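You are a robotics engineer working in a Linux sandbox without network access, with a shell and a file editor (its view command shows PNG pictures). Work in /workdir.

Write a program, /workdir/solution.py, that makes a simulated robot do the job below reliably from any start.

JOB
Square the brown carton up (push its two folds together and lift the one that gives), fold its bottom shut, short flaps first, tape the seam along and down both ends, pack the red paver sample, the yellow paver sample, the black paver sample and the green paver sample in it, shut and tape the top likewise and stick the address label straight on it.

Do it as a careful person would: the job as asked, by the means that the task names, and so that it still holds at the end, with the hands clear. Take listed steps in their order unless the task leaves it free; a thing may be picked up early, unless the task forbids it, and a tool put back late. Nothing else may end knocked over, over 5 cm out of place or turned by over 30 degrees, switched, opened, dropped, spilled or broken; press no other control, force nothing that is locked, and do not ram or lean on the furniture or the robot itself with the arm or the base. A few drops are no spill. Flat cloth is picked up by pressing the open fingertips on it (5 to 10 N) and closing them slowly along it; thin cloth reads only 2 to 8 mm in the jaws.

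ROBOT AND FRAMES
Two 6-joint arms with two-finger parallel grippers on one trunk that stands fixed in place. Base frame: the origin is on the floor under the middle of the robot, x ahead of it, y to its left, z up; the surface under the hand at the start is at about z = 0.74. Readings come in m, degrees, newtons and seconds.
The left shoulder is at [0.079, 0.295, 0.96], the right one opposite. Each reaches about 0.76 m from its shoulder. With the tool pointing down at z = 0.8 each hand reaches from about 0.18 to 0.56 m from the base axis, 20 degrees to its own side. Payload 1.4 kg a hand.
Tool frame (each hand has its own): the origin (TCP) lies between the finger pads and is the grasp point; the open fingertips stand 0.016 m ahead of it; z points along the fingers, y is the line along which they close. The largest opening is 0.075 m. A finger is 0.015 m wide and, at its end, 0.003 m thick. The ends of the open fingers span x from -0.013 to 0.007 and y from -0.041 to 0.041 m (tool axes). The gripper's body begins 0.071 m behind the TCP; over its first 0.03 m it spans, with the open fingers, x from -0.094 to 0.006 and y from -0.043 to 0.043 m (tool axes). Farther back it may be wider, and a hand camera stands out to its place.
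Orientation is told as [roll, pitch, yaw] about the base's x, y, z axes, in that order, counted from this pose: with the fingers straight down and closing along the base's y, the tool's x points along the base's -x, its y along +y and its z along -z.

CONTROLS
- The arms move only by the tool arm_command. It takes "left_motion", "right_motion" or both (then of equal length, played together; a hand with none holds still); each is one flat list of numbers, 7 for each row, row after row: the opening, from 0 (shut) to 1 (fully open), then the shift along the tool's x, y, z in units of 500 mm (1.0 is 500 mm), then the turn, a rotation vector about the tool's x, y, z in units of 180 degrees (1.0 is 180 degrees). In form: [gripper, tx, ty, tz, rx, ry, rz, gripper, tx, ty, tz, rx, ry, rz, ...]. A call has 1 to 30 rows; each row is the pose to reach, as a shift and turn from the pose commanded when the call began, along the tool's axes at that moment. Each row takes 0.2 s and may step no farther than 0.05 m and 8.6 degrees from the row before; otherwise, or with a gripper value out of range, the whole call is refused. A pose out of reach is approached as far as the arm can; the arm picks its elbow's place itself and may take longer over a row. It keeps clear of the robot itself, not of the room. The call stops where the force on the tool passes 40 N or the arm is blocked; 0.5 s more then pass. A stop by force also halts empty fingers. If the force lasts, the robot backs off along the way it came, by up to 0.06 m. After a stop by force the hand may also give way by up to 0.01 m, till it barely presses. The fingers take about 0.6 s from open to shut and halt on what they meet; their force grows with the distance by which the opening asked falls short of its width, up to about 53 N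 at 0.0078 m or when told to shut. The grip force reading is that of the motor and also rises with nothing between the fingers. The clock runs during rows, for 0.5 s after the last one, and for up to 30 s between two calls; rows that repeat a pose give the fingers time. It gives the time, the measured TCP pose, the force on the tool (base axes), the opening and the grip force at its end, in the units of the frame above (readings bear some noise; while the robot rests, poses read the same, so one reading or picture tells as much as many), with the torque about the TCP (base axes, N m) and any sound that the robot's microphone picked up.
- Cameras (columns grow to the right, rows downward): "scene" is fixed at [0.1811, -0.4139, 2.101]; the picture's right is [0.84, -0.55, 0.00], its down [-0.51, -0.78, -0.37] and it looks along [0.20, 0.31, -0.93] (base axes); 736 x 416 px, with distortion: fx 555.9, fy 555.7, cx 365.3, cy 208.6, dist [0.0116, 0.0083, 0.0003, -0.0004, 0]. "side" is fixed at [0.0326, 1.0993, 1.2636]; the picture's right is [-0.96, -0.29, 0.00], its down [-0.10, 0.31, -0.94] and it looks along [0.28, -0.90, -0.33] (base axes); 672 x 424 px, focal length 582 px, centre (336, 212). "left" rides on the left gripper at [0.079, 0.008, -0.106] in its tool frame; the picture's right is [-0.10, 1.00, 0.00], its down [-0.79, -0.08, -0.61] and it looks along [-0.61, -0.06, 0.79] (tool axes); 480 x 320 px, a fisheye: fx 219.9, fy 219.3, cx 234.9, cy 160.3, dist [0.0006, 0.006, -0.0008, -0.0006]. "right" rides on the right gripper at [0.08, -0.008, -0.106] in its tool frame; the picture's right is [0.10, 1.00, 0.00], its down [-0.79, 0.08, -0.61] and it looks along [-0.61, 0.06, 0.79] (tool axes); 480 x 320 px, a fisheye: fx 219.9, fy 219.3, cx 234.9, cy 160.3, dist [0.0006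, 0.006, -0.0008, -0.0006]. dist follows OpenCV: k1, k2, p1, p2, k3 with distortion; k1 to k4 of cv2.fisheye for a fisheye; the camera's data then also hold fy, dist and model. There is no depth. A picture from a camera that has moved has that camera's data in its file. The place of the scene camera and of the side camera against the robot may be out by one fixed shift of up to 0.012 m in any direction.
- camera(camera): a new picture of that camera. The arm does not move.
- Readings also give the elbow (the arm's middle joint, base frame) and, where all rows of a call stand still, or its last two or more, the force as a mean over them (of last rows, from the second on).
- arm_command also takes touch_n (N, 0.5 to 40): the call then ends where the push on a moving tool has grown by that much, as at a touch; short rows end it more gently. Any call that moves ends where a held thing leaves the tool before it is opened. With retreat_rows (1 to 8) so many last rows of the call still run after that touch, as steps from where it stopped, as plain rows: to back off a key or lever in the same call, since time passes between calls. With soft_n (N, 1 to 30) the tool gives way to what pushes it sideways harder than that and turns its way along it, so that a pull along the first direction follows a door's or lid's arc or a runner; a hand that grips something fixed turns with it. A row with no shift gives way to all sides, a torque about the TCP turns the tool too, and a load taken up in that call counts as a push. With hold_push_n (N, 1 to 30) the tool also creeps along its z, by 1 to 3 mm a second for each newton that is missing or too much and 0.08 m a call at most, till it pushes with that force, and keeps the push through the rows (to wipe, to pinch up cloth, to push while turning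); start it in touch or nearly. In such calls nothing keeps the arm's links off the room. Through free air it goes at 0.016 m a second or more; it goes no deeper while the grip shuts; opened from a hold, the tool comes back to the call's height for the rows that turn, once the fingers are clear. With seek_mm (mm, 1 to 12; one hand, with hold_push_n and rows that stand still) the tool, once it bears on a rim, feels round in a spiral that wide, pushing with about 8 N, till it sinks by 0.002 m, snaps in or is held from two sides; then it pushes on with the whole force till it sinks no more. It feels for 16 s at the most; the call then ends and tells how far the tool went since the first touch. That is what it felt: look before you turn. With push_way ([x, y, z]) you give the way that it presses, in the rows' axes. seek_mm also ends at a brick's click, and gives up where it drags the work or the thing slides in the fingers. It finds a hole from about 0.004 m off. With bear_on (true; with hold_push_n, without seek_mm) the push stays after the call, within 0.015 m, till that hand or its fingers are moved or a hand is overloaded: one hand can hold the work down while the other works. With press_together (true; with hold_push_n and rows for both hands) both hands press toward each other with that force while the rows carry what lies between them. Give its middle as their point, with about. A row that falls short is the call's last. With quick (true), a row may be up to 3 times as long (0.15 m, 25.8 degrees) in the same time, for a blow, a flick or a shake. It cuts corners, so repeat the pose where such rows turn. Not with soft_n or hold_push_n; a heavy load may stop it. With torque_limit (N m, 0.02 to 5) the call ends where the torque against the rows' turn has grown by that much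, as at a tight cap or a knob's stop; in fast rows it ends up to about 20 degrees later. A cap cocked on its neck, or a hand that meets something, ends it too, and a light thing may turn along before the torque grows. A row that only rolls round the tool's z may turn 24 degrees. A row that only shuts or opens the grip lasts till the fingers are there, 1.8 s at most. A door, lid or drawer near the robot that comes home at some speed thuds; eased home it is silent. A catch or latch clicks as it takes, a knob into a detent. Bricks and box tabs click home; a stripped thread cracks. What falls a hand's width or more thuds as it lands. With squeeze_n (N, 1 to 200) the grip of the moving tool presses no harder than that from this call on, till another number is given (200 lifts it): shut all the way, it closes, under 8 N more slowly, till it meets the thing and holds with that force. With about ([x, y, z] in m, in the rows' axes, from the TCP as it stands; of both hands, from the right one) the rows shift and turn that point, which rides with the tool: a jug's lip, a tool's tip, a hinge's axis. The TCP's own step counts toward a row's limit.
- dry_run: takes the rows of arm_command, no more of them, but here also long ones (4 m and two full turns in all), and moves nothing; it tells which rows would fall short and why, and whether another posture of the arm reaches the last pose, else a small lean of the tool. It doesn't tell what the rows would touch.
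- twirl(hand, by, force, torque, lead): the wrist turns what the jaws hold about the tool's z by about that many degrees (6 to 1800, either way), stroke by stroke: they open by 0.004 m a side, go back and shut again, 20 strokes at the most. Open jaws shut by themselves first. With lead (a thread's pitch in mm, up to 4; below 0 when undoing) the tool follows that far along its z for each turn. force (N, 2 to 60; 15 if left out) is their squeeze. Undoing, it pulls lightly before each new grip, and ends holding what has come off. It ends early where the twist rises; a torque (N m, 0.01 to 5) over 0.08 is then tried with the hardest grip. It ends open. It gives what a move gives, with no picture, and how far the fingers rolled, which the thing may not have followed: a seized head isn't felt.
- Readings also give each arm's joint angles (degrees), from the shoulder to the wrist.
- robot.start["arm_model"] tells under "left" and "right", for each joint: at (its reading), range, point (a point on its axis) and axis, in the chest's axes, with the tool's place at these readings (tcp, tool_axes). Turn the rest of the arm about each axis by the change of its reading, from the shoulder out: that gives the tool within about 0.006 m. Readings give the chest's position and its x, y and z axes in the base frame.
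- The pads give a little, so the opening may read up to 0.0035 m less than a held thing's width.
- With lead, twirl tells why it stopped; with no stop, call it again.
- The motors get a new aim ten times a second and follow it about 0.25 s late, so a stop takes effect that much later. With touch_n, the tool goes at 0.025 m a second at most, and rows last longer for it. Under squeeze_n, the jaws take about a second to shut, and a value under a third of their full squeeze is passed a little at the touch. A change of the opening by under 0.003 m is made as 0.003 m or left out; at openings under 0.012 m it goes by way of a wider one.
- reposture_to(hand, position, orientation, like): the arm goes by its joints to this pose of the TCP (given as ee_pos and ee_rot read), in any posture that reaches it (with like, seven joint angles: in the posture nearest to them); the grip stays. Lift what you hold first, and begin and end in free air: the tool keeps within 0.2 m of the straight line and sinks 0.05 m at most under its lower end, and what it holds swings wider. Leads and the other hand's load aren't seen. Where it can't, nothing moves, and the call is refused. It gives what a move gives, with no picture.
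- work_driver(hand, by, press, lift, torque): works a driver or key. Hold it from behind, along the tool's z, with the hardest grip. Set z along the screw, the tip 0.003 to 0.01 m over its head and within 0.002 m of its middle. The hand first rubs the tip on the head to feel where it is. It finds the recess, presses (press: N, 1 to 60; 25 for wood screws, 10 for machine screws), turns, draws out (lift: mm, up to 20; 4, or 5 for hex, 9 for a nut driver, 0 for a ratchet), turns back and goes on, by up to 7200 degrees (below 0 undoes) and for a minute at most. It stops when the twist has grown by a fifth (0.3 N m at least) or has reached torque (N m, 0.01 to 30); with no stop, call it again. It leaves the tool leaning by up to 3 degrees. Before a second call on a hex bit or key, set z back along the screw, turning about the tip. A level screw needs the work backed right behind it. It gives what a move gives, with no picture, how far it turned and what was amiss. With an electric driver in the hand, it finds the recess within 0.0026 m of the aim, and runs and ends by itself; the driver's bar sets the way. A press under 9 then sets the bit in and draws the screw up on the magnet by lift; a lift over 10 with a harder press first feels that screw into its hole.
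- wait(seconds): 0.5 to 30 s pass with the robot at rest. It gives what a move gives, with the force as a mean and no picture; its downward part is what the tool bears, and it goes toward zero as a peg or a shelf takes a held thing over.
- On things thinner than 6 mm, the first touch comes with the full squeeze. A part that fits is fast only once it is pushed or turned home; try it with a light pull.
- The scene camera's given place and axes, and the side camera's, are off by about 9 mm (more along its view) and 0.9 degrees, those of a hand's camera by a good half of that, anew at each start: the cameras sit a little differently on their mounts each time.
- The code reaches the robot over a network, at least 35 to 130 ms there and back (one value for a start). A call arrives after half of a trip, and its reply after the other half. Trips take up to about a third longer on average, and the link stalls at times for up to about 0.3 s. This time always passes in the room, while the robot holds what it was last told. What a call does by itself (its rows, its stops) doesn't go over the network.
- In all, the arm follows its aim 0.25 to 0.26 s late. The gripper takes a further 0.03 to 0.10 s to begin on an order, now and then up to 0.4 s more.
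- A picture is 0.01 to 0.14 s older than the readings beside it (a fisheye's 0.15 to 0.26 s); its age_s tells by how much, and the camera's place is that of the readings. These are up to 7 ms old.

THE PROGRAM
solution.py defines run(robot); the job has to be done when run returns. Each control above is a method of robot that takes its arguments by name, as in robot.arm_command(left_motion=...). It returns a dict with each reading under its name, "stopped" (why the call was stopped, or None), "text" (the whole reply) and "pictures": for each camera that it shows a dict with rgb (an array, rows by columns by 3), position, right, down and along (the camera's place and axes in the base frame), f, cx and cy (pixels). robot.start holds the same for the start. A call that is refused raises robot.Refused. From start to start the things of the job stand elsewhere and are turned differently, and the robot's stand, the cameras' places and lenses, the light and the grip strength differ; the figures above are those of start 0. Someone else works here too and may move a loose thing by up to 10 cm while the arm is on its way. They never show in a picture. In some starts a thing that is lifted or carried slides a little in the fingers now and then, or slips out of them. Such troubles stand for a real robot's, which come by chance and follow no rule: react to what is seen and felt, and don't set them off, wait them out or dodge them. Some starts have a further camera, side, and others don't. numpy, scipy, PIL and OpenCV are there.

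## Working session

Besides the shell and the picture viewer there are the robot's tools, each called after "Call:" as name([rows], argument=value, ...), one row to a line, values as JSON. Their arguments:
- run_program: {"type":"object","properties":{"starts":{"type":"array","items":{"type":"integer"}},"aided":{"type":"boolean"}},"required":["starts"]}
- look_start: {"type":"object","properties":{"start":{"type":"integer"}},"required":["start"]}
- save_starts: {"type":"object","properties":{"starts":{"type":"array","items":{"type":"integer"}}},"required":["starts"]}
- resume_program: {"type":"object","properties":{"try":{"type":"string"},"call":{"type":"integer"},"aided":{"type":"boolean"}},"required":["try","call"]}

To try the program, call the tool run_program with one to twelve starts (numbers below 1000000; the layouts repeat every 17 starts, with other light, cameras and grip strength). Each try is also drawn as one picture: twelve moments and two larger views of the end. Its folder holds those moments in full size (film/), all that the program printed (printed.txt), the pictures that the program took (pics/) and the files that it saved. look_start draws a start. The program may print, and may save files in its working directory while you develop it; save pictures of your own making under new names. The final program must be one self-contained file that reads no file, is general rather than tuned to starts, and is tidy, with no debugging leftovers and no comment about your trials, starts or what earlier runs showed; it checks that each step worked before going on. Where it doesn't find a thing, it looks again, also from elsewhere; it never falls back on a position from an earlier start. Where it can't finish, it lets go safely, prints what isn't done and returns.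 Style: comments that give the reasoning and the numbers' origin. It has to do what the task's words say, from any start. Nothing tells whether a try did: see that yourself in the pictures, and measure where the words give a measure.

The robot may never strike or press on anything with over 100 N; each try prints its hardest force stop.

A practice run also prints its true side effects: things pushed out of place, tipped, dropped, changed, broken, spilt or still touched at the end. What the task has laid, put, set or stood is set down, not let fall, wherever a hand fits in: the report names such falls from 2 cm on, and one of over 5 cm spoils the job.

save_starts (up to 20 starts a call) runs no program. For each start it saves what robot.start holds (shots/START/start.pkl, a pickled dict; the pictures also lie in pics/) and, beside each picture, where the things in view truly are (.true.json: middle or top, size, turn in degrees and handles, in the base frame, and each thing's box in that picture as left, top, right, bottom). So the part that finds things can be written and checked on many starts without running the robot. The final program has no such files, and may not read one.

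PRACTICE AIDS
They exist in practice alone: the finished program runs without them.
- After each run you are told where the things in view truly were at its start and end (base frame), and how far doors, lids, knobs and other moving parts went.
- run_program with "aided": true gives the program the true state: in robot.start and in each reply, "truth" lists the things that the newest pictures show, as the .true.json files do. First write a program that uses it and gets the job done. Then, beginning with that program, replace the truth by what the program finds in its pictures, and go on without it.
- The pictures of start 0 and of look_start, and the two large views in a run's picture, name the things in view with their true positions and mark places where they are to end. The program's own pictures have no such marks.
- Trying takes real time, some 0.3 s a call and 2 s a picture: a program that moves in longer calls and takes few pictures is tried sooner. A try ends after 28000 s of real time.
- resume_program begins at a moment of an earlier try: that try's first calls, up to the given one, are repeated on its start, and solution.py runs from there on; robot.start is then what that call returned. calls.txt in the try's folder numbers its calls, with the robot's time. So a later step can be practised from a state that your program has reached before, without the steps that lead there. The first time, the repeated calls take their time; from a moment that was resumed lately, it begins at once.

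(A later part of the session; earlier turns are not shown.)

```bash
cd /workdir; sed -n 420,800p dev/job.py
```

```text
    def nudge(self, name, grip_ease):
        """Push or pull a thing that no hand can grip, with shut fingertips, toward where grip_ease(pose) is higher."""
        if name == 'gun':       # by its handle, its roll or its head
            middle, radius, arms, foot = Pose((-0.12, 0.045, 0)), 0.07, self.rig.arms[1:], placed(ROLLER, GUN_BALLS)
            spots = ([(vec(x, 0.033 + s * 0.011, 0), -s * Y) for s in (-1, 1) for x in (-0.275, -0.2)] + [(vec(-0.005, -0.012, 0), Y), (vec(-0.025, 0.04, 0), -Y)]
                     + [(vec(-0.105, 0.06, 0) + 0.056 * n, -n) for n in (rot(Z, a) @ X for a in (50, 90, 130, -90))])
        else:
            middle, radius, arms, foot = Pose(), 0.0235, self.rig.arms, outline((-0.0375, 0.0375), (-0.0225, 0.0225))
            spots = [(vec(s * 0.0375, 0, 0), -s * X) for s in (-1, 1)] + [(vec(x, s * 0.0225, 0), -s * Y) for s in (-1, 1) for x in (-0.027, 0, 0.027)]
        P, blocks, solid = self.at[name], self.blocks(name), self.blocks(name, 'carton')
        pushes = [(spot, P.R @ rot(Z, slant) @ inward) for spot, inward in spots for slant in (-25, 0, 25)]

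        def after(spot, way):
            return slid(P @ middle, spot - middle.p, 0.05 * way, radius) @ middle.inv()

        def worth(push):
            end = after(*push)
            centre, grip = end @ middle.p, end @ (2 * middle.p)
            room = min(gap_to(placed(end, foot), solid), centre[0] - self.edge - 0.04, 0.36 - centre[1], centre[1] + 0.68, 0.01)
            return np.clip(grip_ease(end), -1, 0.7) + 60 * room - 3 * min(np.linalg.norm(grip - a.kin.base) for a in arms)

        def poses(arm, dip, roll, swing):
            touch = P @ spot + 0.028 * Z
            T = tip_at(touch - 0.02 * way, aim(heading(arm, touch) + swing, dip, roll))
            return [T.shifted(0, 0, 0.035), pushing(T, -6 * Z, TIP), pushing(T.shifted(0.062 * way), 4 * way - 6 * Z, TIP), T.shifted(0.055 * way + 0.04 * Z)]

        def easy(style):
            path = poses(*style)
            clear = name != 'gun' or between(placed(path[1], hand_balls(0)), placed(P, foot)) > 0.002
            return min(ease(style[0], path, blocks, 12, 0.008), 0.8 * clear) + style[1] / 200 - abs(style[3]) / 300
        for arm in arms:
            arm.opening = 0
        styles = list(product(arms, (28, 34, 40, 46, 55, 70), (90, -90), (0, -35, 35)))
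        for spot, way in sorted(pushes, key=worth, reverse=True):
            (arm, *style), score = best(styles, easy)
            if score > 0.6:
                break
        else:
            raise Failed('no hand can reach the %s' % name)
        if not self.holding_down:
            self.park(self.rig.other(arm))
        first, *rest = poses(arm, *style)
        self.travel(arm, first, *rest, v=0.05)
        self.at[name] = after(spot, way)
        self.park(arm)
        self.find(name)
        if 'carton' in self.at:
            self.find('carton')

    def move_paver(self, name, keep_out):
        """Put a paver where it is out of the way and easy for the left hand; the right one fetches what the left cannot."""
        L, R = self.rig.arms
        dips = (46, 52, 60, 70, 80, 90)
        for _ in range(4):
            arm = best([L, R], lambda a: self.paver_grip(a, name, dips)[2] + 0.3 * (a is L))[0]
            if self.paver_grip(arm, name, dips)[2] > 0.2:
                break
            self.nudge(name, lambda P: max(self.paver_grip(a, name, (46, 60, 80), P)[2] for a in (L, R)))
        self.park(self.rig.other(arm))
        scene = self.look()[0]
        other = scene.free * (1 - likeness(scene, 'table')) * (1 - likeness(scene, THINGS[name][0]))
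        others = self.blocks(name)
        grip = self.take(arm, name, lambda: self.paver_grip(arm, name, dips))
        foot = outline((-0.0375, 0.0375), (-0.0225, 0.0225))

        def fits(P):
            balls = placed(P, foot)
            room = min(gap_to(balls, others) / 0.035, (balls[:, 0].min() - self.edge) / 0.015, 1)
            if room < 0.3:
                return room - 9
            bare = 1 - 4 * scene.sample(other, placed(P, foot * (1.5, 2, 0, 1))[None, :, :3]).mean() - max(P.p[1] - 0.32, 0) * 20
            aside = min(between(balls, keep_out) / 0.02, 1) if len(keep_out) else 1
            reach = min(ease(arm, [P @ grip, above(P @ grip, 1.1)], others, 12, 0.008), max(ease(L, [P @ Pose(grip.p, aim(azimuth, 55))], others, 12, 0.008) for azimuth in (0, 180)))
            return min(room, bare, reach) + 0.5 * aside - np.linalg.norm(P.p[:2] - (0.4, 0.25))
        carried, opening, arm.carried, arm.opening = arm.carried, arm.opening, np.zeros((0, 4)), 0.85
        heading = yaw_of(Pose(R=grip.R @ DOWN))
        place = best([on_table(x, y, yaw - heading) for x in np.arange(0.24, 0.61, 0.02) for y in np.arange(0.0, 0.39, 0.02) for yaw in (-35, 0, 35)], fits)[0]
        arm.carried, arm.opening = carried, opening
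        self.put(arm, place)
        if arm is R:
            self.park(R)

    def make_room(self):
        """Clear the pavers off the carton's way, and lay the gun aside, turned as the grip for taping needs it."""
        L, R = self.rig.arms
        self.choose_places()
        pushes = self.plan_pushes(self.blocks('carton', 'gun', *PAVERS))
        way = through(self.at['carton'], [push[3] for push in pushes] + [self.flat_spot])
        hands = [placed(T.shifted(shift * t), hand_balls(0) + (0, 0, 0, 0.012)) for _, T, shift, _ in pushes for t in (-0.025 / np.linalg.norm(shift), 1)]
        # The sheet itself, the left hand's place at the fold, and the box with its drift.
        keep_out = np.concatenate([placed(F, outline((-0.11, 0.26), (-0.124, 0.124)) + (0, 0, 0, 0.015)) for F in way] + hands
                                  + [placed(self.flat_spot, np.array([(-0.17, y, 0, 0.04) for y in (-0.07, 0, 0.07)])), *(placed(B, outline((-LONG, LONG), (-WIDE, WIDE)) + (0, 0, 0, 0.04)) for B in (self.spot, self.upright_spot))])
        for _ in range(7):
            behind = [n for n in PAVERS if self.at[n].p[1] < 0.06]      # there the box would bar the left hand's way
            name, depth = best(PAVERS, lambda n: -gap_to(keep_out, self.blocks_of(n)) + 0.3 * (n in behind))
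            if depth < 0:
                break
            self.carrying(self.move_paver, name, keep_out)
        self.park(L)
        # The right hand works at the right fold and beside the box.
        keep_out = np.concatenate([keep_out, placed(self.flat_spot, np.array([(0.3, 0, 0, 0.04)]))])
        wall, gun = self.blocks(*self.at), placed(ROLLER, GUN_BALLS)

        def handy(G):
            balls = placed(G, gun)
            room = min(between(balls, keep_out) / 0.03, gap_to(balls, wall) / 0.03, (balls[:, 0].min() - self.edge + 0.05) / 0.03, (balls[:, 1].min() + 0.74) / 0.03, 1)
            return room - 9 if room < 0 else min(room, self.gun_grip(G, grips=[GRIP_B])[2], self.gun_grip(G, self.at['gun'], grips=GRIPS_A)[2] + 0.4) - abs(G.p[1] + 0.45) / 10
        self.gun_spot = best([on_table(x, y, yaw) @ Pose((0.178, -0.033, 0)) for x in np.arange(0.26, 0.48, 0.03) for y in np.arange(-0.68, -0.5, 0.025) for yaw in (25, 40, 55)], handy)[0]
        self.carrying(self.move_gun, self.gun_spot)

    def gun_grip(self, *places, grips=GRIPS_A + GRIPS_B):
        """The steepest grip that the right hand manages at all these places of the gun, its opening, and how easy it is."""
        R, blocks = self.rig.right, self.blocks('gun')
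        before, R.opening = R.opening, 0.7
        grip, score = best(grips, lambda g: ease(R, [T for G in places for T in (G @ g, above(G @ g, 1.1))], blocks, 12, 0.008) - (1 + g.R[2, 2]) / 10)
        R.opening = before
        return grip, 0.7, score

    def move_gun(self, place):
        """Lay the gun there; where it has fallen awkwardly, by way of its spot, at which both kinds of grip are possible."""
        for _ in range(6):
            if self.gun_grip(self.at['gun'], place)[2] > 0.15:
                break
            if self.gun_grip(self.at['gun'], self.gun_spot)[2] > 0.15:
                self.move_gun(self.gun_spot)
            else:
                self.nudge('gun', lambda G: self.gun_grip(G)[2])
        self.take(self.rig.right, 'gun', lambda: self.gun_grip(self.at['gun'], place))
        self.gun_home = self.gun_home or self.came_from
        self.put(self.rig.right, place)

    def stow_gun(self):
        if self.held:
            self.put(self.rig.right, self.gun_spot)
        elif (np.array(self.at['gun'].gap(self.gun_spot)) > (0.06, 15)).any():
            self.move_gun(self.gun_spot)

    # ---- Squaring ----

    def slide_carton(self):
        """Push the flat carton, with one fingertip at a time, to where it can be opened."""
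        jammed = []
        for attempt in range(14):
            self.find('carton')
            pushes = self.plan_pushes(self.blocks('carton'), 0.025 * attempt, jammed)
            if not pushes:
                break
            arm, T, shift, end = pushes[0]
            way = unit(shift)
            self.park(self.rig.other(arm))
            # The carton's edges are as little as 0.003 m high, so the fingertips stay pressed on the table, whose friction they have to overcome.
            if self.travel(arm, T.shifted(0.04 * Z - 0.025 * way), T.shifted(0.006 * Z - 0.025 * way), pushing(T.shifted(-0.022 * way), -3 * Z, TIP),
                           *[pushing(E, 3 * way - 3 * Z, TIP) for E in (T.shifted(-0.005 * way), T.shifted(shift))],
                           T.shifted(shift + 0.003 * Z), T.shifted(shift + 0.04 * Z - 0.01 * way), v=0.06):
                jammed.append(T)
            else:
                self.at['carton'] = end
        if self.opening_room(self.at['carton'], self.blocks('carton')) < 0.1:
            raise Failed('cannot push the flat carton to where it can be opened')

    def see_tube(self, F, corner, *arms):
        """Pose and corner angle of the carton that lies on its front wall, whether it is open as thought or has fallen flat."""
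        pictures = self.look(*arms)
        flat = search(pictures, 'card', FLAT, yaw_of(F) + np.arange(-25, 26, 5), lambda xy: np.linalg.norm(xy - F.p[:2], axis=-1) < 0.2)
        fits = [fit(pictures, 'card', lying, T, [(angle, 15)]) for T, angle in ((F, corner), (F, 32), (flat, 2))]
        found = max(fits, key=lambda f: f.area)
        if found.share < 0.8:
            raise Failed('the carton is not lying where it should')
        return found.pose, found.values[0]

    def pop(self, more):
        """Push the flat carton's folds together and lift the right one."""
        rig, (L, R) = self.rig, self.rig.arms
        for _ in range(4):
            self.slide_carton()
            left, right = fold_poses(self.at['carton'])
            self.place_hands(left(0.02, 0.06), right(0.02, 0.06))
            if self.find('carton', L, R):
                break
        F = self.at['carton']
        left, right = fold_poses(F)

        def arc(corner, f=0):
            a = np.radians(corner)
            return right(-0.15 * (1 - np.cos(a)), 0.15 * np.sin(a) - 0.002, f)
        force = min(self.thrust(F), 22) + more
        # The left tip has to meet the lower layer, so it is pressed on the table, and it pushes less than the right one, lest it ride up.
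        rig.both((left(0.02, 0.004), right(0.02, 0.006)), (left(0.012, down=4), right(0.012, down=2)), (left(0, f=2, down=6), right(0, down=2)),
                 (left(0, f=3, down=10), right(0, f=4, down=2)), v=0.05)
        # The sheet slides and shortens by some 0.03 m, which costs 4.5 N. Only a call's last row counts as blocked, so the hard push and its end are one call.
        hard = [(left(0, f=0.85 * force, down=13), right(0, up, force)) for up in (0.018, 0.03)] + [(left(0, f=0.9 * force, down=14), right(0, 0.034, force + 4.5))] * 5
        easing = [(left(0, f=0.8 * f, down=4 + 0.4 * f), arc(a, f)) for a, f in ((15, 15), (20, 9), (30, 5), (50, 3), (70, 2), (90, 2))]
        if not rig.both((left(0, f=6, down=11), right(0, 0.018, 8)), *hard, *easing[:3], v=0.04, rest=0):
            rig.both(*easing[3:], v=0.05)
            rig.go(R, arc(70), arc(50), arc(35), v=0.1)
        rig.go(R, R.goal.shifted(F.R @ vec(0.03, 0, 0.03)), R.goal.shifted(F.R @ vec(0.03, 0, 0.08)), v=0.1)
        return self.see_tube(F, 32, R)

    def bend_over(self, F, corner):
        """Bend the tube well past square: a crease keeps about half of its deepest bend."""
        rig, (L, R) = self.rig, self.rig.arms
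        left = fold_poses(F)[0]
        self.box, self.bulk = F, ((-0.115, 0.115 + 0.15 * np.cos(np.radians(corner))), (-0.124, 0.124), (0, 0.005 + 0.15 * np.sin(np.radians(corner))))
        self.at.pop('carton', None)
        L.opening, R.opening = 0, 0.8
        if L.goal.gap(left(0))[0] > 0.02:
            self.travel(L, left(0.035, 0.03), left(0.015, 0.004), left(0, f=2, down=4))
        self.travel(R, vee(F, corner, 0, 0.02, 0.05))
        # Past square, the right hand's weight holds the tube on the table, and the left hand has to make way.
        rig.go(R, vee(F, corner, 0, 0.02, 0.004), *[vee(F, a, up=0.002) for a in np.linspace(corner, 88, 6)], vee(F, 93, 6), vee(F, 99, 10), v=0.08)
        rig.go(L, left(0.004, 0.003), left(0.04, 0.006), left(0.156, 0.17))
        rig.go(R, vee(F, 104, 7), *[vee(F, a, 3) for a in np.linspace(110, 148, 5)], v=0.07)
        rig.go(R, *[vee(F, a, 1) for a in (135, 120, 105)], vee(F, 92, up=0.003), vee(F, 88, 0, 0.02, 0.05), v=0.08)
        self.bulk = ((-0.115, 0.17), (-0.124, 0.124), (0, 0.155))
        self.park(R)
        return self.see_tube(F, 80, L)

    def square_up(self):
        F, corner = self.at['carton'], 0
        for attempt in range(7):
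            if corner < 15:
                self.box, self.at['carton'] = None, F
                F, corner = self.pop(min(attempt, 3))
            if corner < 15:
                self.rig.go(self.rig.left, self.rig.left.goal.along(0, 0, -0.025), self.rig.left.goal.along(0, 0, -0.025).shifted(0, 0, 0.04), v=0.1)
                continue
            F, corner = self.bend_over(F, corner)
            if corner > 62:
                self.box, self.corner = F, corner
                return
        raise Failed('the carton does not stay open')

    def stand_up(self):
        """Take the upper bottom flap and tip the tube over onto its top flaps, so that the bottom is up."""
        rig, L = self.rig, self.rig.left
        for _ in range(3):
            corner = self.corner
            start = self.box.along(0.075 * np.cos(np.radians(corner)), 0, 0)
            # The near wall stays put when the short flap squares the tube, so that is what goes to the spot.
            end = self.spot.along(0.045 - WIDE * np.cos(np.radians(corner)), -0.008, 0)
            T = tipping(start, end, 0, 30, 0, 0.008)
            L.opening = 0.8
            self.travel(L, T.along(0, 0, -0.06), T)
            L.opening = 0.3
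            rig.go(L, tipping(start, end, 0, 30, 18), v=0.05)
            L.opening = 0
            rig.go(L, tipping(start, end, 0, 30), v=0.03)
            if L.width > 0.0015:
                break
            rig.grip(L, 0.8)
            rig.go(L, T.along(0, 0, -0.08))
            self.box, self.corner = self.see_tube(self.box, corner, L)
        else:
            raise Failed('cannot get hold of the bottom flap')
        rig.go(L, *[tipping(start, end, tilt, pitch, lift=lift) for tilt, pitch, lift in TIPPING], v=0.1)
        rig.grip(L, 0.4)
        rig.go(L, L.goal.along(0, 0, -0.03).shifted(0, 0, 0.05))
        self.box, self.corner = end.along(WIDE * (np.cos(np.radians(corner)) - 0.3), 0, 0), 72
        self.box_size(BOTTOM + FLAP)

    # ---- Shutting ----

    def on_box(self, T, force=0 * Z, point=TIP):
        return pushing(self.box @ T, self.box.R @ np.asarray(force, float), point)

    def at_flap(self, side, angle, radius, across, R, f=0, off=0.004, brace=0 * Z):
        T, inward = on_flap(side, angle, self.H, radius, across, R, off)
        return self.on_box(T, f * inward + brace)

    def over_right_wall(self, angle=103, radius=0.042, f=6, off=0.004):
        """One finger of the right hand on the right flap, the other outside the wall, where it can brace the light box."""
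        T, inward = on_flap('right', angle, self.H, radius, 0.033, aim(120, 56, 22), off)
        return self.on_box(T.along(0, -0.0375 * self.rig.right.opening, 0), f * inward)

    def pinch_flap(self, side, look):
        """The left hand takes a standing long flap near its left end; look() brings the box's pose up to date."""
        rig, L = self.rig, self.rig.left
        for _ in range(3):
            look()
            L.opening = 0.7
            self.travel(L, self.on_box(pinch(side, 0, self.H, 0.11)), self.on_box(pinch(side, 0, self.H)), skip=('box',))
            rig.grip(L, 0)
            if L.width > 0.0015:
                return
            rig.grip(L, 0.7)
            rig.go(L, self.on_box(pinch(side, 0, self.H, 0.12)))
        raise Failed('the left hand misses the %s flap' % side)

    def fold_right_flap(self):
        """The left hand holds the near flap. The right flap, going in between the long ones, squares the tube."""
        rig, (L, R), H, F, hold = self.rig, self.rig.arms, self.H, self.at_flap, self.over_right_wall

        def look():
            corner = np.radians(self.see_box({**ALL_UP, 'far': -5 * (H == BOTTOM)}, L, corner=self.corner if H == BOTTOM else 88))
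            self.box = self.box.along(-WIDE * np.cos(corner), WIDE * (1 - np.sin(corner)), 0)
        L.opening = 0.7
        self.travel(L, self.on_box(pinch('near', 0, H, 0.12)))
        self.pinch_flap('near', look)
        # Pushed close to the near wall, the flap bends before the tube shears too far.
        push, R.opening = aim(120, 60, 25), 0
        for more in (0, 1, 2):
            y = -0.05 + 0.009 * more      # the skewed flap shoves the tip toward the near flap's edge, where it may catch
            self.travel(R, F('right', 0, 0.058, y, push, off=0.04), F('right', 0, 0.058, y, push, off=0.022), v=0.06)
            rig.trim(R)
            rig.go(R, *[F('right', a, 0.057, y, push, f) for a, f in ((0, 0), (10, 2.5), (20, 5 + more), (35, 4.5 + more))], v=0.04)
            if R.miss < 0.02:
                rig.go(R, F('right', 55, 0.052, -0.04, push, 3.5 + more), F('right', 72, 0.052, -0.036, push, 3.5 + more), v=0.05)
            bent = R.miss < 0.02
            rig.go(R, F('right', 45, 0.055, -0.04, push), F('right', 20 * bent, 0.06, -0.04, push, off=0.018), v=0.1)
            if bent:
                break
        else:
            raise Failed('the right short flap does not bend')
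        R.opening = 0.95
        rig.go(R, hold(20, 0.06, 0, 0.02), hold(30, 0.054, 0, 0.012), v=0.1)
        self.press_right_flap(40)
        rig.grip(L, 0.3)
        rig.go(L, self.on_box(pinch('near', 0, H, 0.11)), v=0.12)

    def press_right_flap(self, start):
        rig, R, hold = self.rig, self.rig.right, self.over_right_wall
        for more in (0, 1, 2):
            rig.go(R, hold(start, 0.05, 1), hold(60, 0.048, 3 + more), hold(80, 0.045, 4 + more), hold(), v=0.06)
            if R.at.p[2] - R.goal.p[2] < 0.008:
                break
            rig.go(R, hold(60, 0.05, 0), v=0.06)
        else:
            raise Failed('the right short flap jams')
        R.opening = 0.62
        rig.go(R, hold(f=5.5))

    def fold_left_flap(self):
        """Crease the left flap against the right hand's brace, in line with it lest the box turn; it springs half way back."""
        rig, (L, R), F = self.rig, self.rig.arms, self.at_flap
        push, held, L.opening = aim(-14, 54, 80), R.goal, 0
        rig.go(L, F('left', 0, 0.11, 0.02, push, off=0.035), v=0.12)
        for more in (0, 1, 2):
            self.see_box({**ALL_UP, 'right': 105})
            rig.go(L, F('left', 0, 0.057, 0.03, push, off=0.03), F('left', 0, 0.057, 0.03, push, off=0.018), v=0.1)
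            rig.trim(L)
            for a, r, f in ((10, 0.057, 2.5), (22, 0.057, 5), (36, 0.056, 5), (55, 0.052, 4), (80, 0.046, 4.5), (107, 0.042, 6)):
                brace = (f + more) * max(np.cos(np.radians(a)), 0) * self.box.R[:, 0]
                rig.both((F('left', a, r, 0.03, push, f + more), pushing(held, -held.bears[0] - brace, TIP)), v=0.04)
                if L.miss > 0.02:
                    break
            else:
                rig.go(L, *[F('left', a, 0.045, 0.03, push) for a in (80, 55)], F('left', 50, 0.045, 0.03, push).shifted(0, 0, 0.07), v=0.1)
                return
            rig.both((F('left', 0, 0.06, 0.03, push, off=0.035), held), v=0.08)
        raise Failed('the left short flap does not bend')

    def fold_short_flaps(self):
        self.fold_right_flap()
        self.fold_left_flap()

    def off_by(self, arm, T):
        """How far the hand stands from the pose T on the box, in the box's axes."""
        return self.box.inv() @ arm.at.p - T.p

    def bend_near_flap(self):
        """The left hand bends the near flap half way, while its inner finger holds the left short flap down. True if it has not slipped."""
        rig, L, H, P = self.rig, self.rig.left, self.H, self.on_box
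        L.opening = 0.8
        rig.go(L, P(fork(H, 0, 0.11)), v=0.12)
        self.see_box({**ALL_UP, 'near': 8, 'right': 105, 'left': 65}, L)
        rig.go(L, P(fork(H, 0, 0.10)), P(fork(H, 0, 0.045)), v=0.08)
        L.opening = 0.54
        rig.go(L, P(fork(H, 0, 0.035)), P(fork(H, 0, 0.012), -2 * Z), P(fork(H, 0), -9 * Z), v=0.05)
        rig.go(L, P(fork(H, 25), -10 * Z), P(fork(H, 55), -10 * Z), w=15)
        back = [P(fork(H, 20), -5 * Z), P(fork(H, 15, 0.012)), P(fork(H, 15, 0.11, 0.005))]
        self.see_box({**ALL_UP, 'near': 42, 'right': 105, 'left': 90})
        if np.linalg.norm(self.off_by(L, fork(H, 55))) < 0.016:
            return True
        rig.go(L, *back, v=0.08, w=25)
        return False

    def take_over_near_flap(self):
        """The right hand leaves the right short flap, now caught, and presses the near flap down; true if it is down."""
        rig, (L, R), H, P, hold = self.rig, self.rig.arms, self.H, self.on_box, self.over_right_wall

        def near(angle, f=0, off=0.004):
```

```bash
cd /workdir; sed -n 800,1162p dev/job.py
```

```text
        def near(angle, f=0, off=0.004):
            """A flat hand meets the flap with the tip's rough corner. A push flatter than 0.3 : 1 would shove the box, a steeper one slip."""
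            return P(on_flap('near', angle, H, 0.054, 0.045, aim(115, 33), off)[0], (0, min(0.15 + (90 - angle) / 110, 0.3) * f, -f))
        R.opening = 0.85
        rig.go(R, hold(85, 0.045, 0), hold(85, 0.045, 0).shifted(0, 0, 0.03), P(tip_at((0.085, 0.02, H + 0.1), aim(115, 42, 6))), v=0.12)
        L.opening, R.opening = 0.24, 0
        rig.both((P(fork(H, 60), -10 * Z), near(45).shifted(0, 0, 0.06)), (P(fork(H, 66, 0, -0.002), -10 * Z), near(52, off=0.025)), v=0.12, w=15)
        rig.trim(R)
        rig.both(*[(P(fork(H, 66, 0, out), -f * Z), T) for out, f, T in ((-0.002, 10, near(57)), (-0.002, 6, near(61, 5)), (0, 2, near(63, 8)))], v=0.04)
        # The least rub would drag the box, so the jaws open and rise clear of both flaps before they leave.
        L.opening, free = 0.4, fork(H, 64, 0.004, 0.009)
        rig.both((P(free), near(63, 8.5)), v=0.02)
        rig.both((P(free.along(0, 0, -0.05)), near(66, 9)), (P(fork(H, 45, 0.03, 0.01).along(0, 0, -0.07)), near(68, 9)), v=0.1)
        if R.miss < 0.018:
            rig.go(R, near(80, 10), near(92, 13), v=0.04)
        return R.miss < 0.018

    def fold_near_flap(self):
        rig, (L, R), hold = self.rig, self.rig.arms, self.over_right_wall
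        for _ in range(5):
            if self.bend_near_flap():
                if self.take_over_near_flap():
                    return
            elif not self.astray():
                continue
            # Left alone, the near flap rests at about 24 degrees and keeps the short flaps caught.
            caught = {**ALL_UP, 'near': 24, 'right': 82, 'left': 82}
            R.opening = 0.95 * (R.opening > 0)
            rig.go(R, Pose(R.goal.p, R.goal.R), R.goal.along(0, 0, -0.03).shifted(0, 0, 0.06), v=0.1)
            self.see_box(caught, L, R)
            if self.astray():
                self.set_straight(caught)
            R.opening = 0.95
            self.travel(R, hold(40, 0.06, 0).shifted(0, 0, 0.06), hold(40, 0.055, 0, 0.012))
            self.press_right_flap(70)
            L.opening = 0.8
            self.travel(L, self.on_box(fork(self.H, 0, 0.12)))
        raise Failed('the near flap does not go down')

    def fold_far_flap(self):
        """The left hand creases the far flap, and then holds both long flaps down with a finger on each."""
        rig, (L, R), H, P = self.rig, self.rig.arms, self.H, self.on_box

        def far(angle, radius=0.05, f=0):
            return P(pinch('far', angle, H, radius), -f * Z, 0 * Z)

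        def astride(y, rise, sideways=0, f=0):
            return P(straddle(H, y, rise), vec(0, -sideways, -f))
        L.opening = 0.7
        rig.go(L, L.goal.shifted(0, 0, 0.04), far(0, 0.12), v=0.12)
        self.pinch_flap('far', lambda: self.see_box({'far': -3}, L))
        rig.go(L, *[far(a, f=3) for a in (10, 30, 50, 70)], w=18)
        rig.go(L, far(50), far(37))
        rig.grip(L, 0.3)
        rig.go(L, far(37, 0.11))
        L.opening = 0.66
        for _ in range(4):
            rig.go(L, astride(0.02, 0.085), astride(0.02, 0.055), v=0.1)
            rig.go(L, astride(0.016, 0.042, 1.5, 2), astride(0.004, 0.025, 2.5, 6), astride(0, 0.01, 1, 9), astride(0, 0, 0, 12), v=0.04)
            self.see_box({})
            if (np.abs(self.off_by(L, straddle(H))) < (0.02, 0.012, 0.012)).all():
                break
            rig.go(L, astride(0.005, 0.015, 0, 3), astride(0.02, 0.055), v=0.08)
        else:
            raise Failed('the long flaps do not lie flat')
        rig.go(R, R.goal.along(0, 0, -0.08), v=0.1)
        self.box_size(H + 0.006)
        self.holding_down = L

    def fold_long_flaps(self):
        self.fold_near_flap()
        self.fold_far_flap()

    def shut(self):
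        self.fold_short_flaps()
        self.fold_long_flaps()

    # ---- Taping ----

    def gun_at(self, x, z, lean, fx=0.0, fz=0.0):
        """The right hand's pose for the gun's roller on the seam's line, z above the rim, with the handle leaning to the left."""
        grip = ROLLER.inv() @ GRIP_B
        return self.on_box(Pose((x, 0, self.H + z), rot(Y, -lean) @ GUN_UP) @ grip, (fx, 0, fz), grip.inv().p)

    def roll(self, part, *poses):
        """The roller lays tape only where it presses with 4 N or more. A part counts as laid if the tape is heard
        to rip off the roll, and the box has not given way."""
        rig, R = self.rig, self.rig.right
        rig.heard = ''
        stop = rig.go(R, *poses, v=0.04)
        off = (R.at.p - R.goal.p) * (1, 1, 'wall' not in part)
        if not stop and np.linalg.norm(off) < 0.015 and 'rip' in rig.heard:
            self.laid.add(part)

    def roll_right_half(self):
        rig, R, gun = self.rig, self.rig.right, self.gun_at
        self.travel(R, gun(0.165, -0.034, 3))
        rig.go(rig.left, pushing(rig.left.goal, -16.5 * Z, TIP))
        self.see_box({}, R)
        rig.go(R, gun(0.145, -0.034, 3), v=0.05)
        rig.trim(R)
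        self.roll('right wall', gun(0.127, -0.034, 3), gun(0.124, -0.034, 3, -5.5), gun(0.124, -0.006, 3, -5.5, 1))
        rig.go(R, gun(0.127, 0.002, 4, -1, 1), gun(0.128, 0.028, 8), v=0.05)      # well clear of the rim, at which the roller could jam
        rig.trim(R, tol=0.005)
        self.roll('right half', gun(0.102, 0.026, 15), gun(0.102, 0.013, 15), gun(0.102, 0.013, 15, 0, -7), gun(0.02, 0.013, 15, -0.5, -7))

    def roll_left_half(self):
        rig, (L, R), gun = self.rig, self.rig.arms, self.gun_at

        def steady(azimuth):
            return tip_at((-0.082, 0.062, self.H + 0.005), aim(azimuth, 20, -85))

        def room(azimuth):
            T = self.box @ steady(azimuth)
            reach = ease(L, [T, T.shifted(0, 0, 0.03)], self.blocks('box'), 12, 0.012)
            return reach if reach < 0.3 else min(reach, 1 + apart(L, L.joints_for(T), R, R.joints_for(gun(-0.135, -0.04, 44)))[0] / 0.03)
        # The box would slide from the roller at the left wall, so the left hand presses on it, if it has room beside the right one.
        azimuth, easy = best((-55, -45, -35), room)
        steadied, L.opening, T = easy > 0.3, 0, steady(azimuth)
        if steadied:
            self.travel(L, self.on_box(T.shifted(0, 0, 0.03)), self.on_box(T), self.on_box(T, -20 * Z), v=0.05)
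        else:
            self.park(L)
        self.roll('left half', gun(0, 0.013, 20, -0.5, -6.5), gun(-0.1, 0.013, 36, -0.5, -6.5))
        if not rig.go(R, gun(-0.106, 0.016, 37, 0, -1), gun(-0.134, 0.016, 40), v=0.04) and (steadied or self.H == TOP):
            self.roll('left wall', gun(-0.134, -0.016, 44), gun(-0.124, -0.016, 44, 2), gun(-0.122, -0.016, 44, 6), gun(-0.122, -0.04, 44, 6, -0.3))
            rig.go(R, R.goal.shifted(-0.015 * self.box.R[:, 0]), v=0.05)
        if steadied:
            rig.go(L, self.on_box(T), self.on_box(T.along(0, 0, -0.015).shifted(0, 0, 0.035)), v=0.1)
            self.park(L)
        # Drawn 0.085 m away from where it last stuck, the tape snaps on the blade.
        rig.go(R, R.goal.shifted(-0.085 * self.box.R[:, 0] + 0.01 * Z), gun(-0.22, 0.06, 36), v=0.07)
        self.see_box({})

    def lay_strip(self):
        """Roll one strip up the right wall, along the seam and down the left wall."""
        rig, (L, R), gun = self.rig, self.rig.arms, self.gun_at
        if len(self.laid) == 4:
            return
        if self.gun_grip(self.at['gun'], grips=[GRIP_B])[2] < 0.15:
            self.move_gun(self.gun_spot)
        self.take(R, 'gun', lambda: self.gun_grip(self.at['gun'], grips=[GRIP_B]))
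        if self.holding_down:
            self.roll_right_half()
            if len(self.laid) < 2:
                rig.go(R, Pose(R.goal.p, R.goal.R), gun(0.12, 0.08, 10), v=0.1)
                return
            rig.go(L, Pose(L.goal.p, L.goal.R), L.goal.along(0, 0, -0.05), v=0.08)
            self.holding_down = None
        else:
            self.travel(R, gun(0.02, 0.06, 15))
            self.see_box({}, R)
            rig.go(R, gun(0.02, 0.013, 15), gun(0.02, 0.013, 15, -0.5, -7), v=0.05)
        self.roll_left_half()

    def tape(self):
        self.laid = set()
        for _ in range(3):
            self.carrying(self.lay_strip)
            self.carrying(self.stow_gun)
            if len(self.laid) == 4:
                return
            if self.H == BOTTOM and not self.holding_down:
                self.see_box({})
                self.set_straight({})
        raise Failed('the tape does not stick all along')

    # ---- Moving the empty box ----

    def clasp(self, y, force):
        """A fingertip on each end wall."""
        self.rig.left.opening = self.rig.right.opening = 0
        self.place_hands(*end_tips(self.box, y, 0.087, 0.03))
        self.rig.both(end_tips(self.box, y, 0.087, 0.015))
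        self.rig.trim(*self.rig.arms)
        self.rig.both(end_tips(self.box, y, 0.087, 0.002), end_tips(self.box, y, 0.087, 0, force), v=0.04)

    def astray(self):
        d, turn = self.box.gap(self.spot)
        return self.H == BOTTOM and (d > 0.035 or turn > 8)

    def set_straight(self, flaps):
        self.clasp(0, 5)
        self.rig.both(end_tips(self.spot, 0, 0.087, 0, 5), end_tips(self.spot, 0, 0.087), end_tips(self.spot, 0, 0.087, 0.03), v=0.04, w=12)
        self.box = self.spot
        self.see_box(flaps, *self.rig.arms)

    def swing_over(self):
        """Between two fingertips below and beside its centre of mass (0.11 m up), the box swings over by its own weight."""
        rig, end = self.rig, self.upright_spot.along(0, 0.008, 0)      # it comes down about that much short
        self.clasp(-0.017, 8)
        # The soft left arm is near being called blocked at the end of a call, which would drop the box: so the lift ends downward, and the rest is one call.
        rig.both(end_tips(self.box, -0.017, 0.168, 0, 8), end_tips(self.box, -0.017, 0.158, 0, 7), v=0.04)
        rig.call('wait', seconds=1.5)
        # It hangs some 35 degrees short of upright, so it is rolled flat over the edge that lands first.
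        rig.both(*[end_tips(end, y, z, 0, 8) for y, z in ((-0.06, 0.155), (-0.06, 0.116), (-0.03, 0.112), (0, 0.096), (0.017, 0.078))], v=0.045, w=15)
        rig.both(end_tips(end, 0.017, 0.08), end_tips(end, 0.017, 0.082, 0.03), v=0.05)
        self.box = self.upright_spot
        self.box_size(TOP + FLAP)
        self.park(rig.right)

    def turn_over(self):
        rig, L = self.rig, self.rig.left
        self.see_box({}, L)
        for _ in range(3):
            self.swing_over()
            self.travel(L, in_box(self.box, 1, 0, 0.225, 0, 46))
            self.see_box({}, L)
            # Either way up the box has the same outline, so a fingertip feels whether it is open.
            rig.go(L, in_box(self.box, 1, 0, 0.155, 0, 50), v=0.08)
            upright = L.miss < 0.012
            rig.go(L, in_box(self.box, 1, 0, 0.225, 0, 46))
            if upright:
                break
        else:
            raise Failed('the carton does not turn over')
        # Once it is packed, the box is too heavy to be set straight.
        self.H, self.spot = TOP, self.upright_spot
        for _ in range(3):
            if (np.array(self.box.gap(self.spot)) > (0.02, 4.5)).any():
                self.set_straight(ALL_UP)
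        self.park(rig.right)

    # ---- Packing ----

    def pack(self, name):
        rig, L = self.rig, self.rig.left
        layer, side = divmod(PAVERS.index(name), 2)
        side, dips = 1 - 2 * side, (52, 60, 68)
        self.find(name)
        for _ in range(3):
            if self.paver_grip(L, name, dips)[2] < 0.15:
                self.move_paver(name, placed(self.box, outline((-LONG, LONG), (-WIDE, WIDE)) + (0, 0, 0, 0.04)))
        grip = self.take(L, name, lambda: self.paver_grip(L, name, dips))
        held_dip = np.degrees(np.arcsin(-grip.R[2, 2]))
        dip = min(held_dip, 56)
        low = 0.036 + 0.035 * layer + 0.035 * np.sin(np.radians(held_dip - dip))

        def at(y, z, tilt=0, dip=dip):
            return in_box(self.box, side, y, z, tilt, dip)
        self.see_box(ALL_UP)
        in_full_view = self.box
        try:
            self.travel(L, at(0, 0.225, 0, 46))
            if self.see_box(ALL_UP) < 0.02:     # half hidden under the arm, the box is seen only well enough to tell that it has been moved
                self.box = in_full_view
            rig.go(L, at(0, 0.215, 0, 46), v=0.08)
            rig.trim(L)
            rig.go(L, at(0, 0.17, 0, 50), at(0.005, 0.135, 3, 52), at(0.036, low + 0.04, 16), v=0.08)
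            rig.trim(L)
            rig.go(L, at(0.036, low, 16), v=0.05)
        except Upset:
            if (np.abs(self.box.inv() @ L.at.p)[:2] > (LONG - 0.01, WIDE - 0.01)).any():     # else it has slipped into the box
                raise
        self.release(L, 0.7)
        del self.at[name]
        out = [at(0.03, low + 0.04, 16), at(0.005, 0.135, 3, 52), at(0, 0.17, 0, 50)]
        rig.go(L, *[T for T in out if T.p[2] > L.goal.p[2]], at(0, 0.225, 0, 46), v=0.1)

    # ---- The label ----

    def stick_label(self):
        rig, (L, R), P = self.rig, self.rig.arms, self.on_box
        H = TOP + 0.002
        self.park(R)
        self.see_box({})
        L.opening = 0.4
        self.find('label')
        for _ in range(4):
            def at(x, up=0.0):
                return self.at['label'] @ tip_at((x, 0, 0.075 + up), aim(0, dip, roll))

            def easy(style):
                poses = [self.at['label'] @ tip_at((x, 0, z), aim(0, *style)) for x, z in ((-0.075, 0.085), (-0.038, 0.075))]
                return ease(L, poses, self.blocks('label'), 12, 0.012) - style[0] / 100 + style[1] / 1000
            dip, roll = best([(d, r) for d in (28, 36, 44, 52) for r in (90, -90)], easy)[0]
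            self.travel(L, at(-0.08, 0.015))
            if self.find('label', L):
                break
        rig.go(L, at(-0.07, 0.003), v=0.05)
        rig.trim(L)
        rig.go(L, at(-0.038), v=0.05)
        rig.trim(L)
        rig.grip(L, 0, rows=5)
        rig.go(L, at(-0.038, 0.015), at(-0.05, 0.04), v=0.03)
        rig.go(L, at(-0.10, 0.10), v=0.06)
        L.carried = np.array([(0, 0, z, 0.04) for z in (0.04, 0.08)])

        def hanging(h):
            """The hand h over the top, so placed that the label's free end stays on its mark."""
            return P(tip_at((0.058 - np.sqrt(0.097 ** 2 - min(h, 0.064) ** 2), 0.032, H + h), aim(0, 28, roll)))

        def dab(x, up=0.0, f=0.0):
            return P(tip_at((x, 0.028, H + 0.002 + up), aim(130, 55, 15)), -f * Z)
        self.travel(L, hanging(0.11))
        R.opening = 0
        self.travel(R, dab(0.11, 0.08))
        rig.go(L, hanging(0.075), v=0.06)
        rig.trim(L)
        rig.go(L, *[hanging(h) for h in (0.064, 0.055, 0.045, 0.03, 0.018, 0.006)], v=0.03)
        L.carried = np.zeros((0, 4))
        for x in (0.045, 0.015, -0.015, -0.045):
            rig.go(R, dab(x, 0.02), dab(x), dab(x, f=7), v=0.06)
            if x == 0.015:
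                rig.grip(L, 0.12)
                rig.go(L, hanging(0.009).shifted(self.box.R @ vec(-0.035, 0, 0)), v=0.02)
                rig.go(L, L.goal.along(0, 0, -0.07).shifted(0, 0, 0.03))
            rig.go(R, dab(x), dab(x, 0.02), v=0.06)
        rig.go(R, dab(0.0, 0.08))

    def label(self):
        L, R = self.rig.arms
        for _ in range(3):
            self.stick_label()
            self.park(L)
            self.park(R)
            self.see_box({})
            found = fit(self.look(), 'white', lambda: [LABEL[0] * (1, 1, 0) + TOP * Z], self.box.along(0, 0.03, 0))
            if found.share > 0.6:
                if found.pose.gap(self.box)[1] > 10:
                    raise Failed('the label sits askew')
                return
        raise Failed('the label does not come to lie on the carton')

    def tidy(self):
        L, R = self.rig.arms
        self.park(L)
        self.carrying(self.move_gun, self.gun_home)
        self.park(R)

    def steps(self):
        return [('look the table over', self.survey), ('make room', self.make_room), ('square the carton up', self.square_up),
                ('stand it bottom up', self.stand_up), ('fold the bottom shut', self.shut), ('tape the bottom', self.tape),
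                ('turn the carton upright', self.turn_over), *[('pack the %s paver' % name, lambda name=name: self.carrying(self.pack, name)) for name in PAVERS],
                ('fold the top shut', self.shut), ('tape the top', self.tape), ('stick the label on', self.label), ('put the tape gun back', self.tidy)]

    def let_go(self):
        """Set down what is held, stop pressing, and take the hands away."""
        self.holding_down = None
        for arm in self.rig.arms:
            if arm in self.held:
                with suppress(Failed):
                    self.put(arm, self.came_from)
            with suppress(Failed):
                self.rig.go(arm, Pose(arm.goal.p, arm.goal.R))
                if arm not in self.held:
                    self.rig.grip(arm, max(arm.opening, 0.3))
                    self.back_off(arm)
                    self.park(arm)


def run(robot):
    job = Job(robot)
    left = job.steps()
    try:
        while left:
            left[0][1]()
            left.pop(0)
    except (Failed, robot.Refused) as reason:
        print('Stopped: %s. Not done: %s.' % (reason, ', '.join(name for name, _ in left)))
        job.let_go()
    else:
        print('The carton is packed, taped and labelled.')
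```

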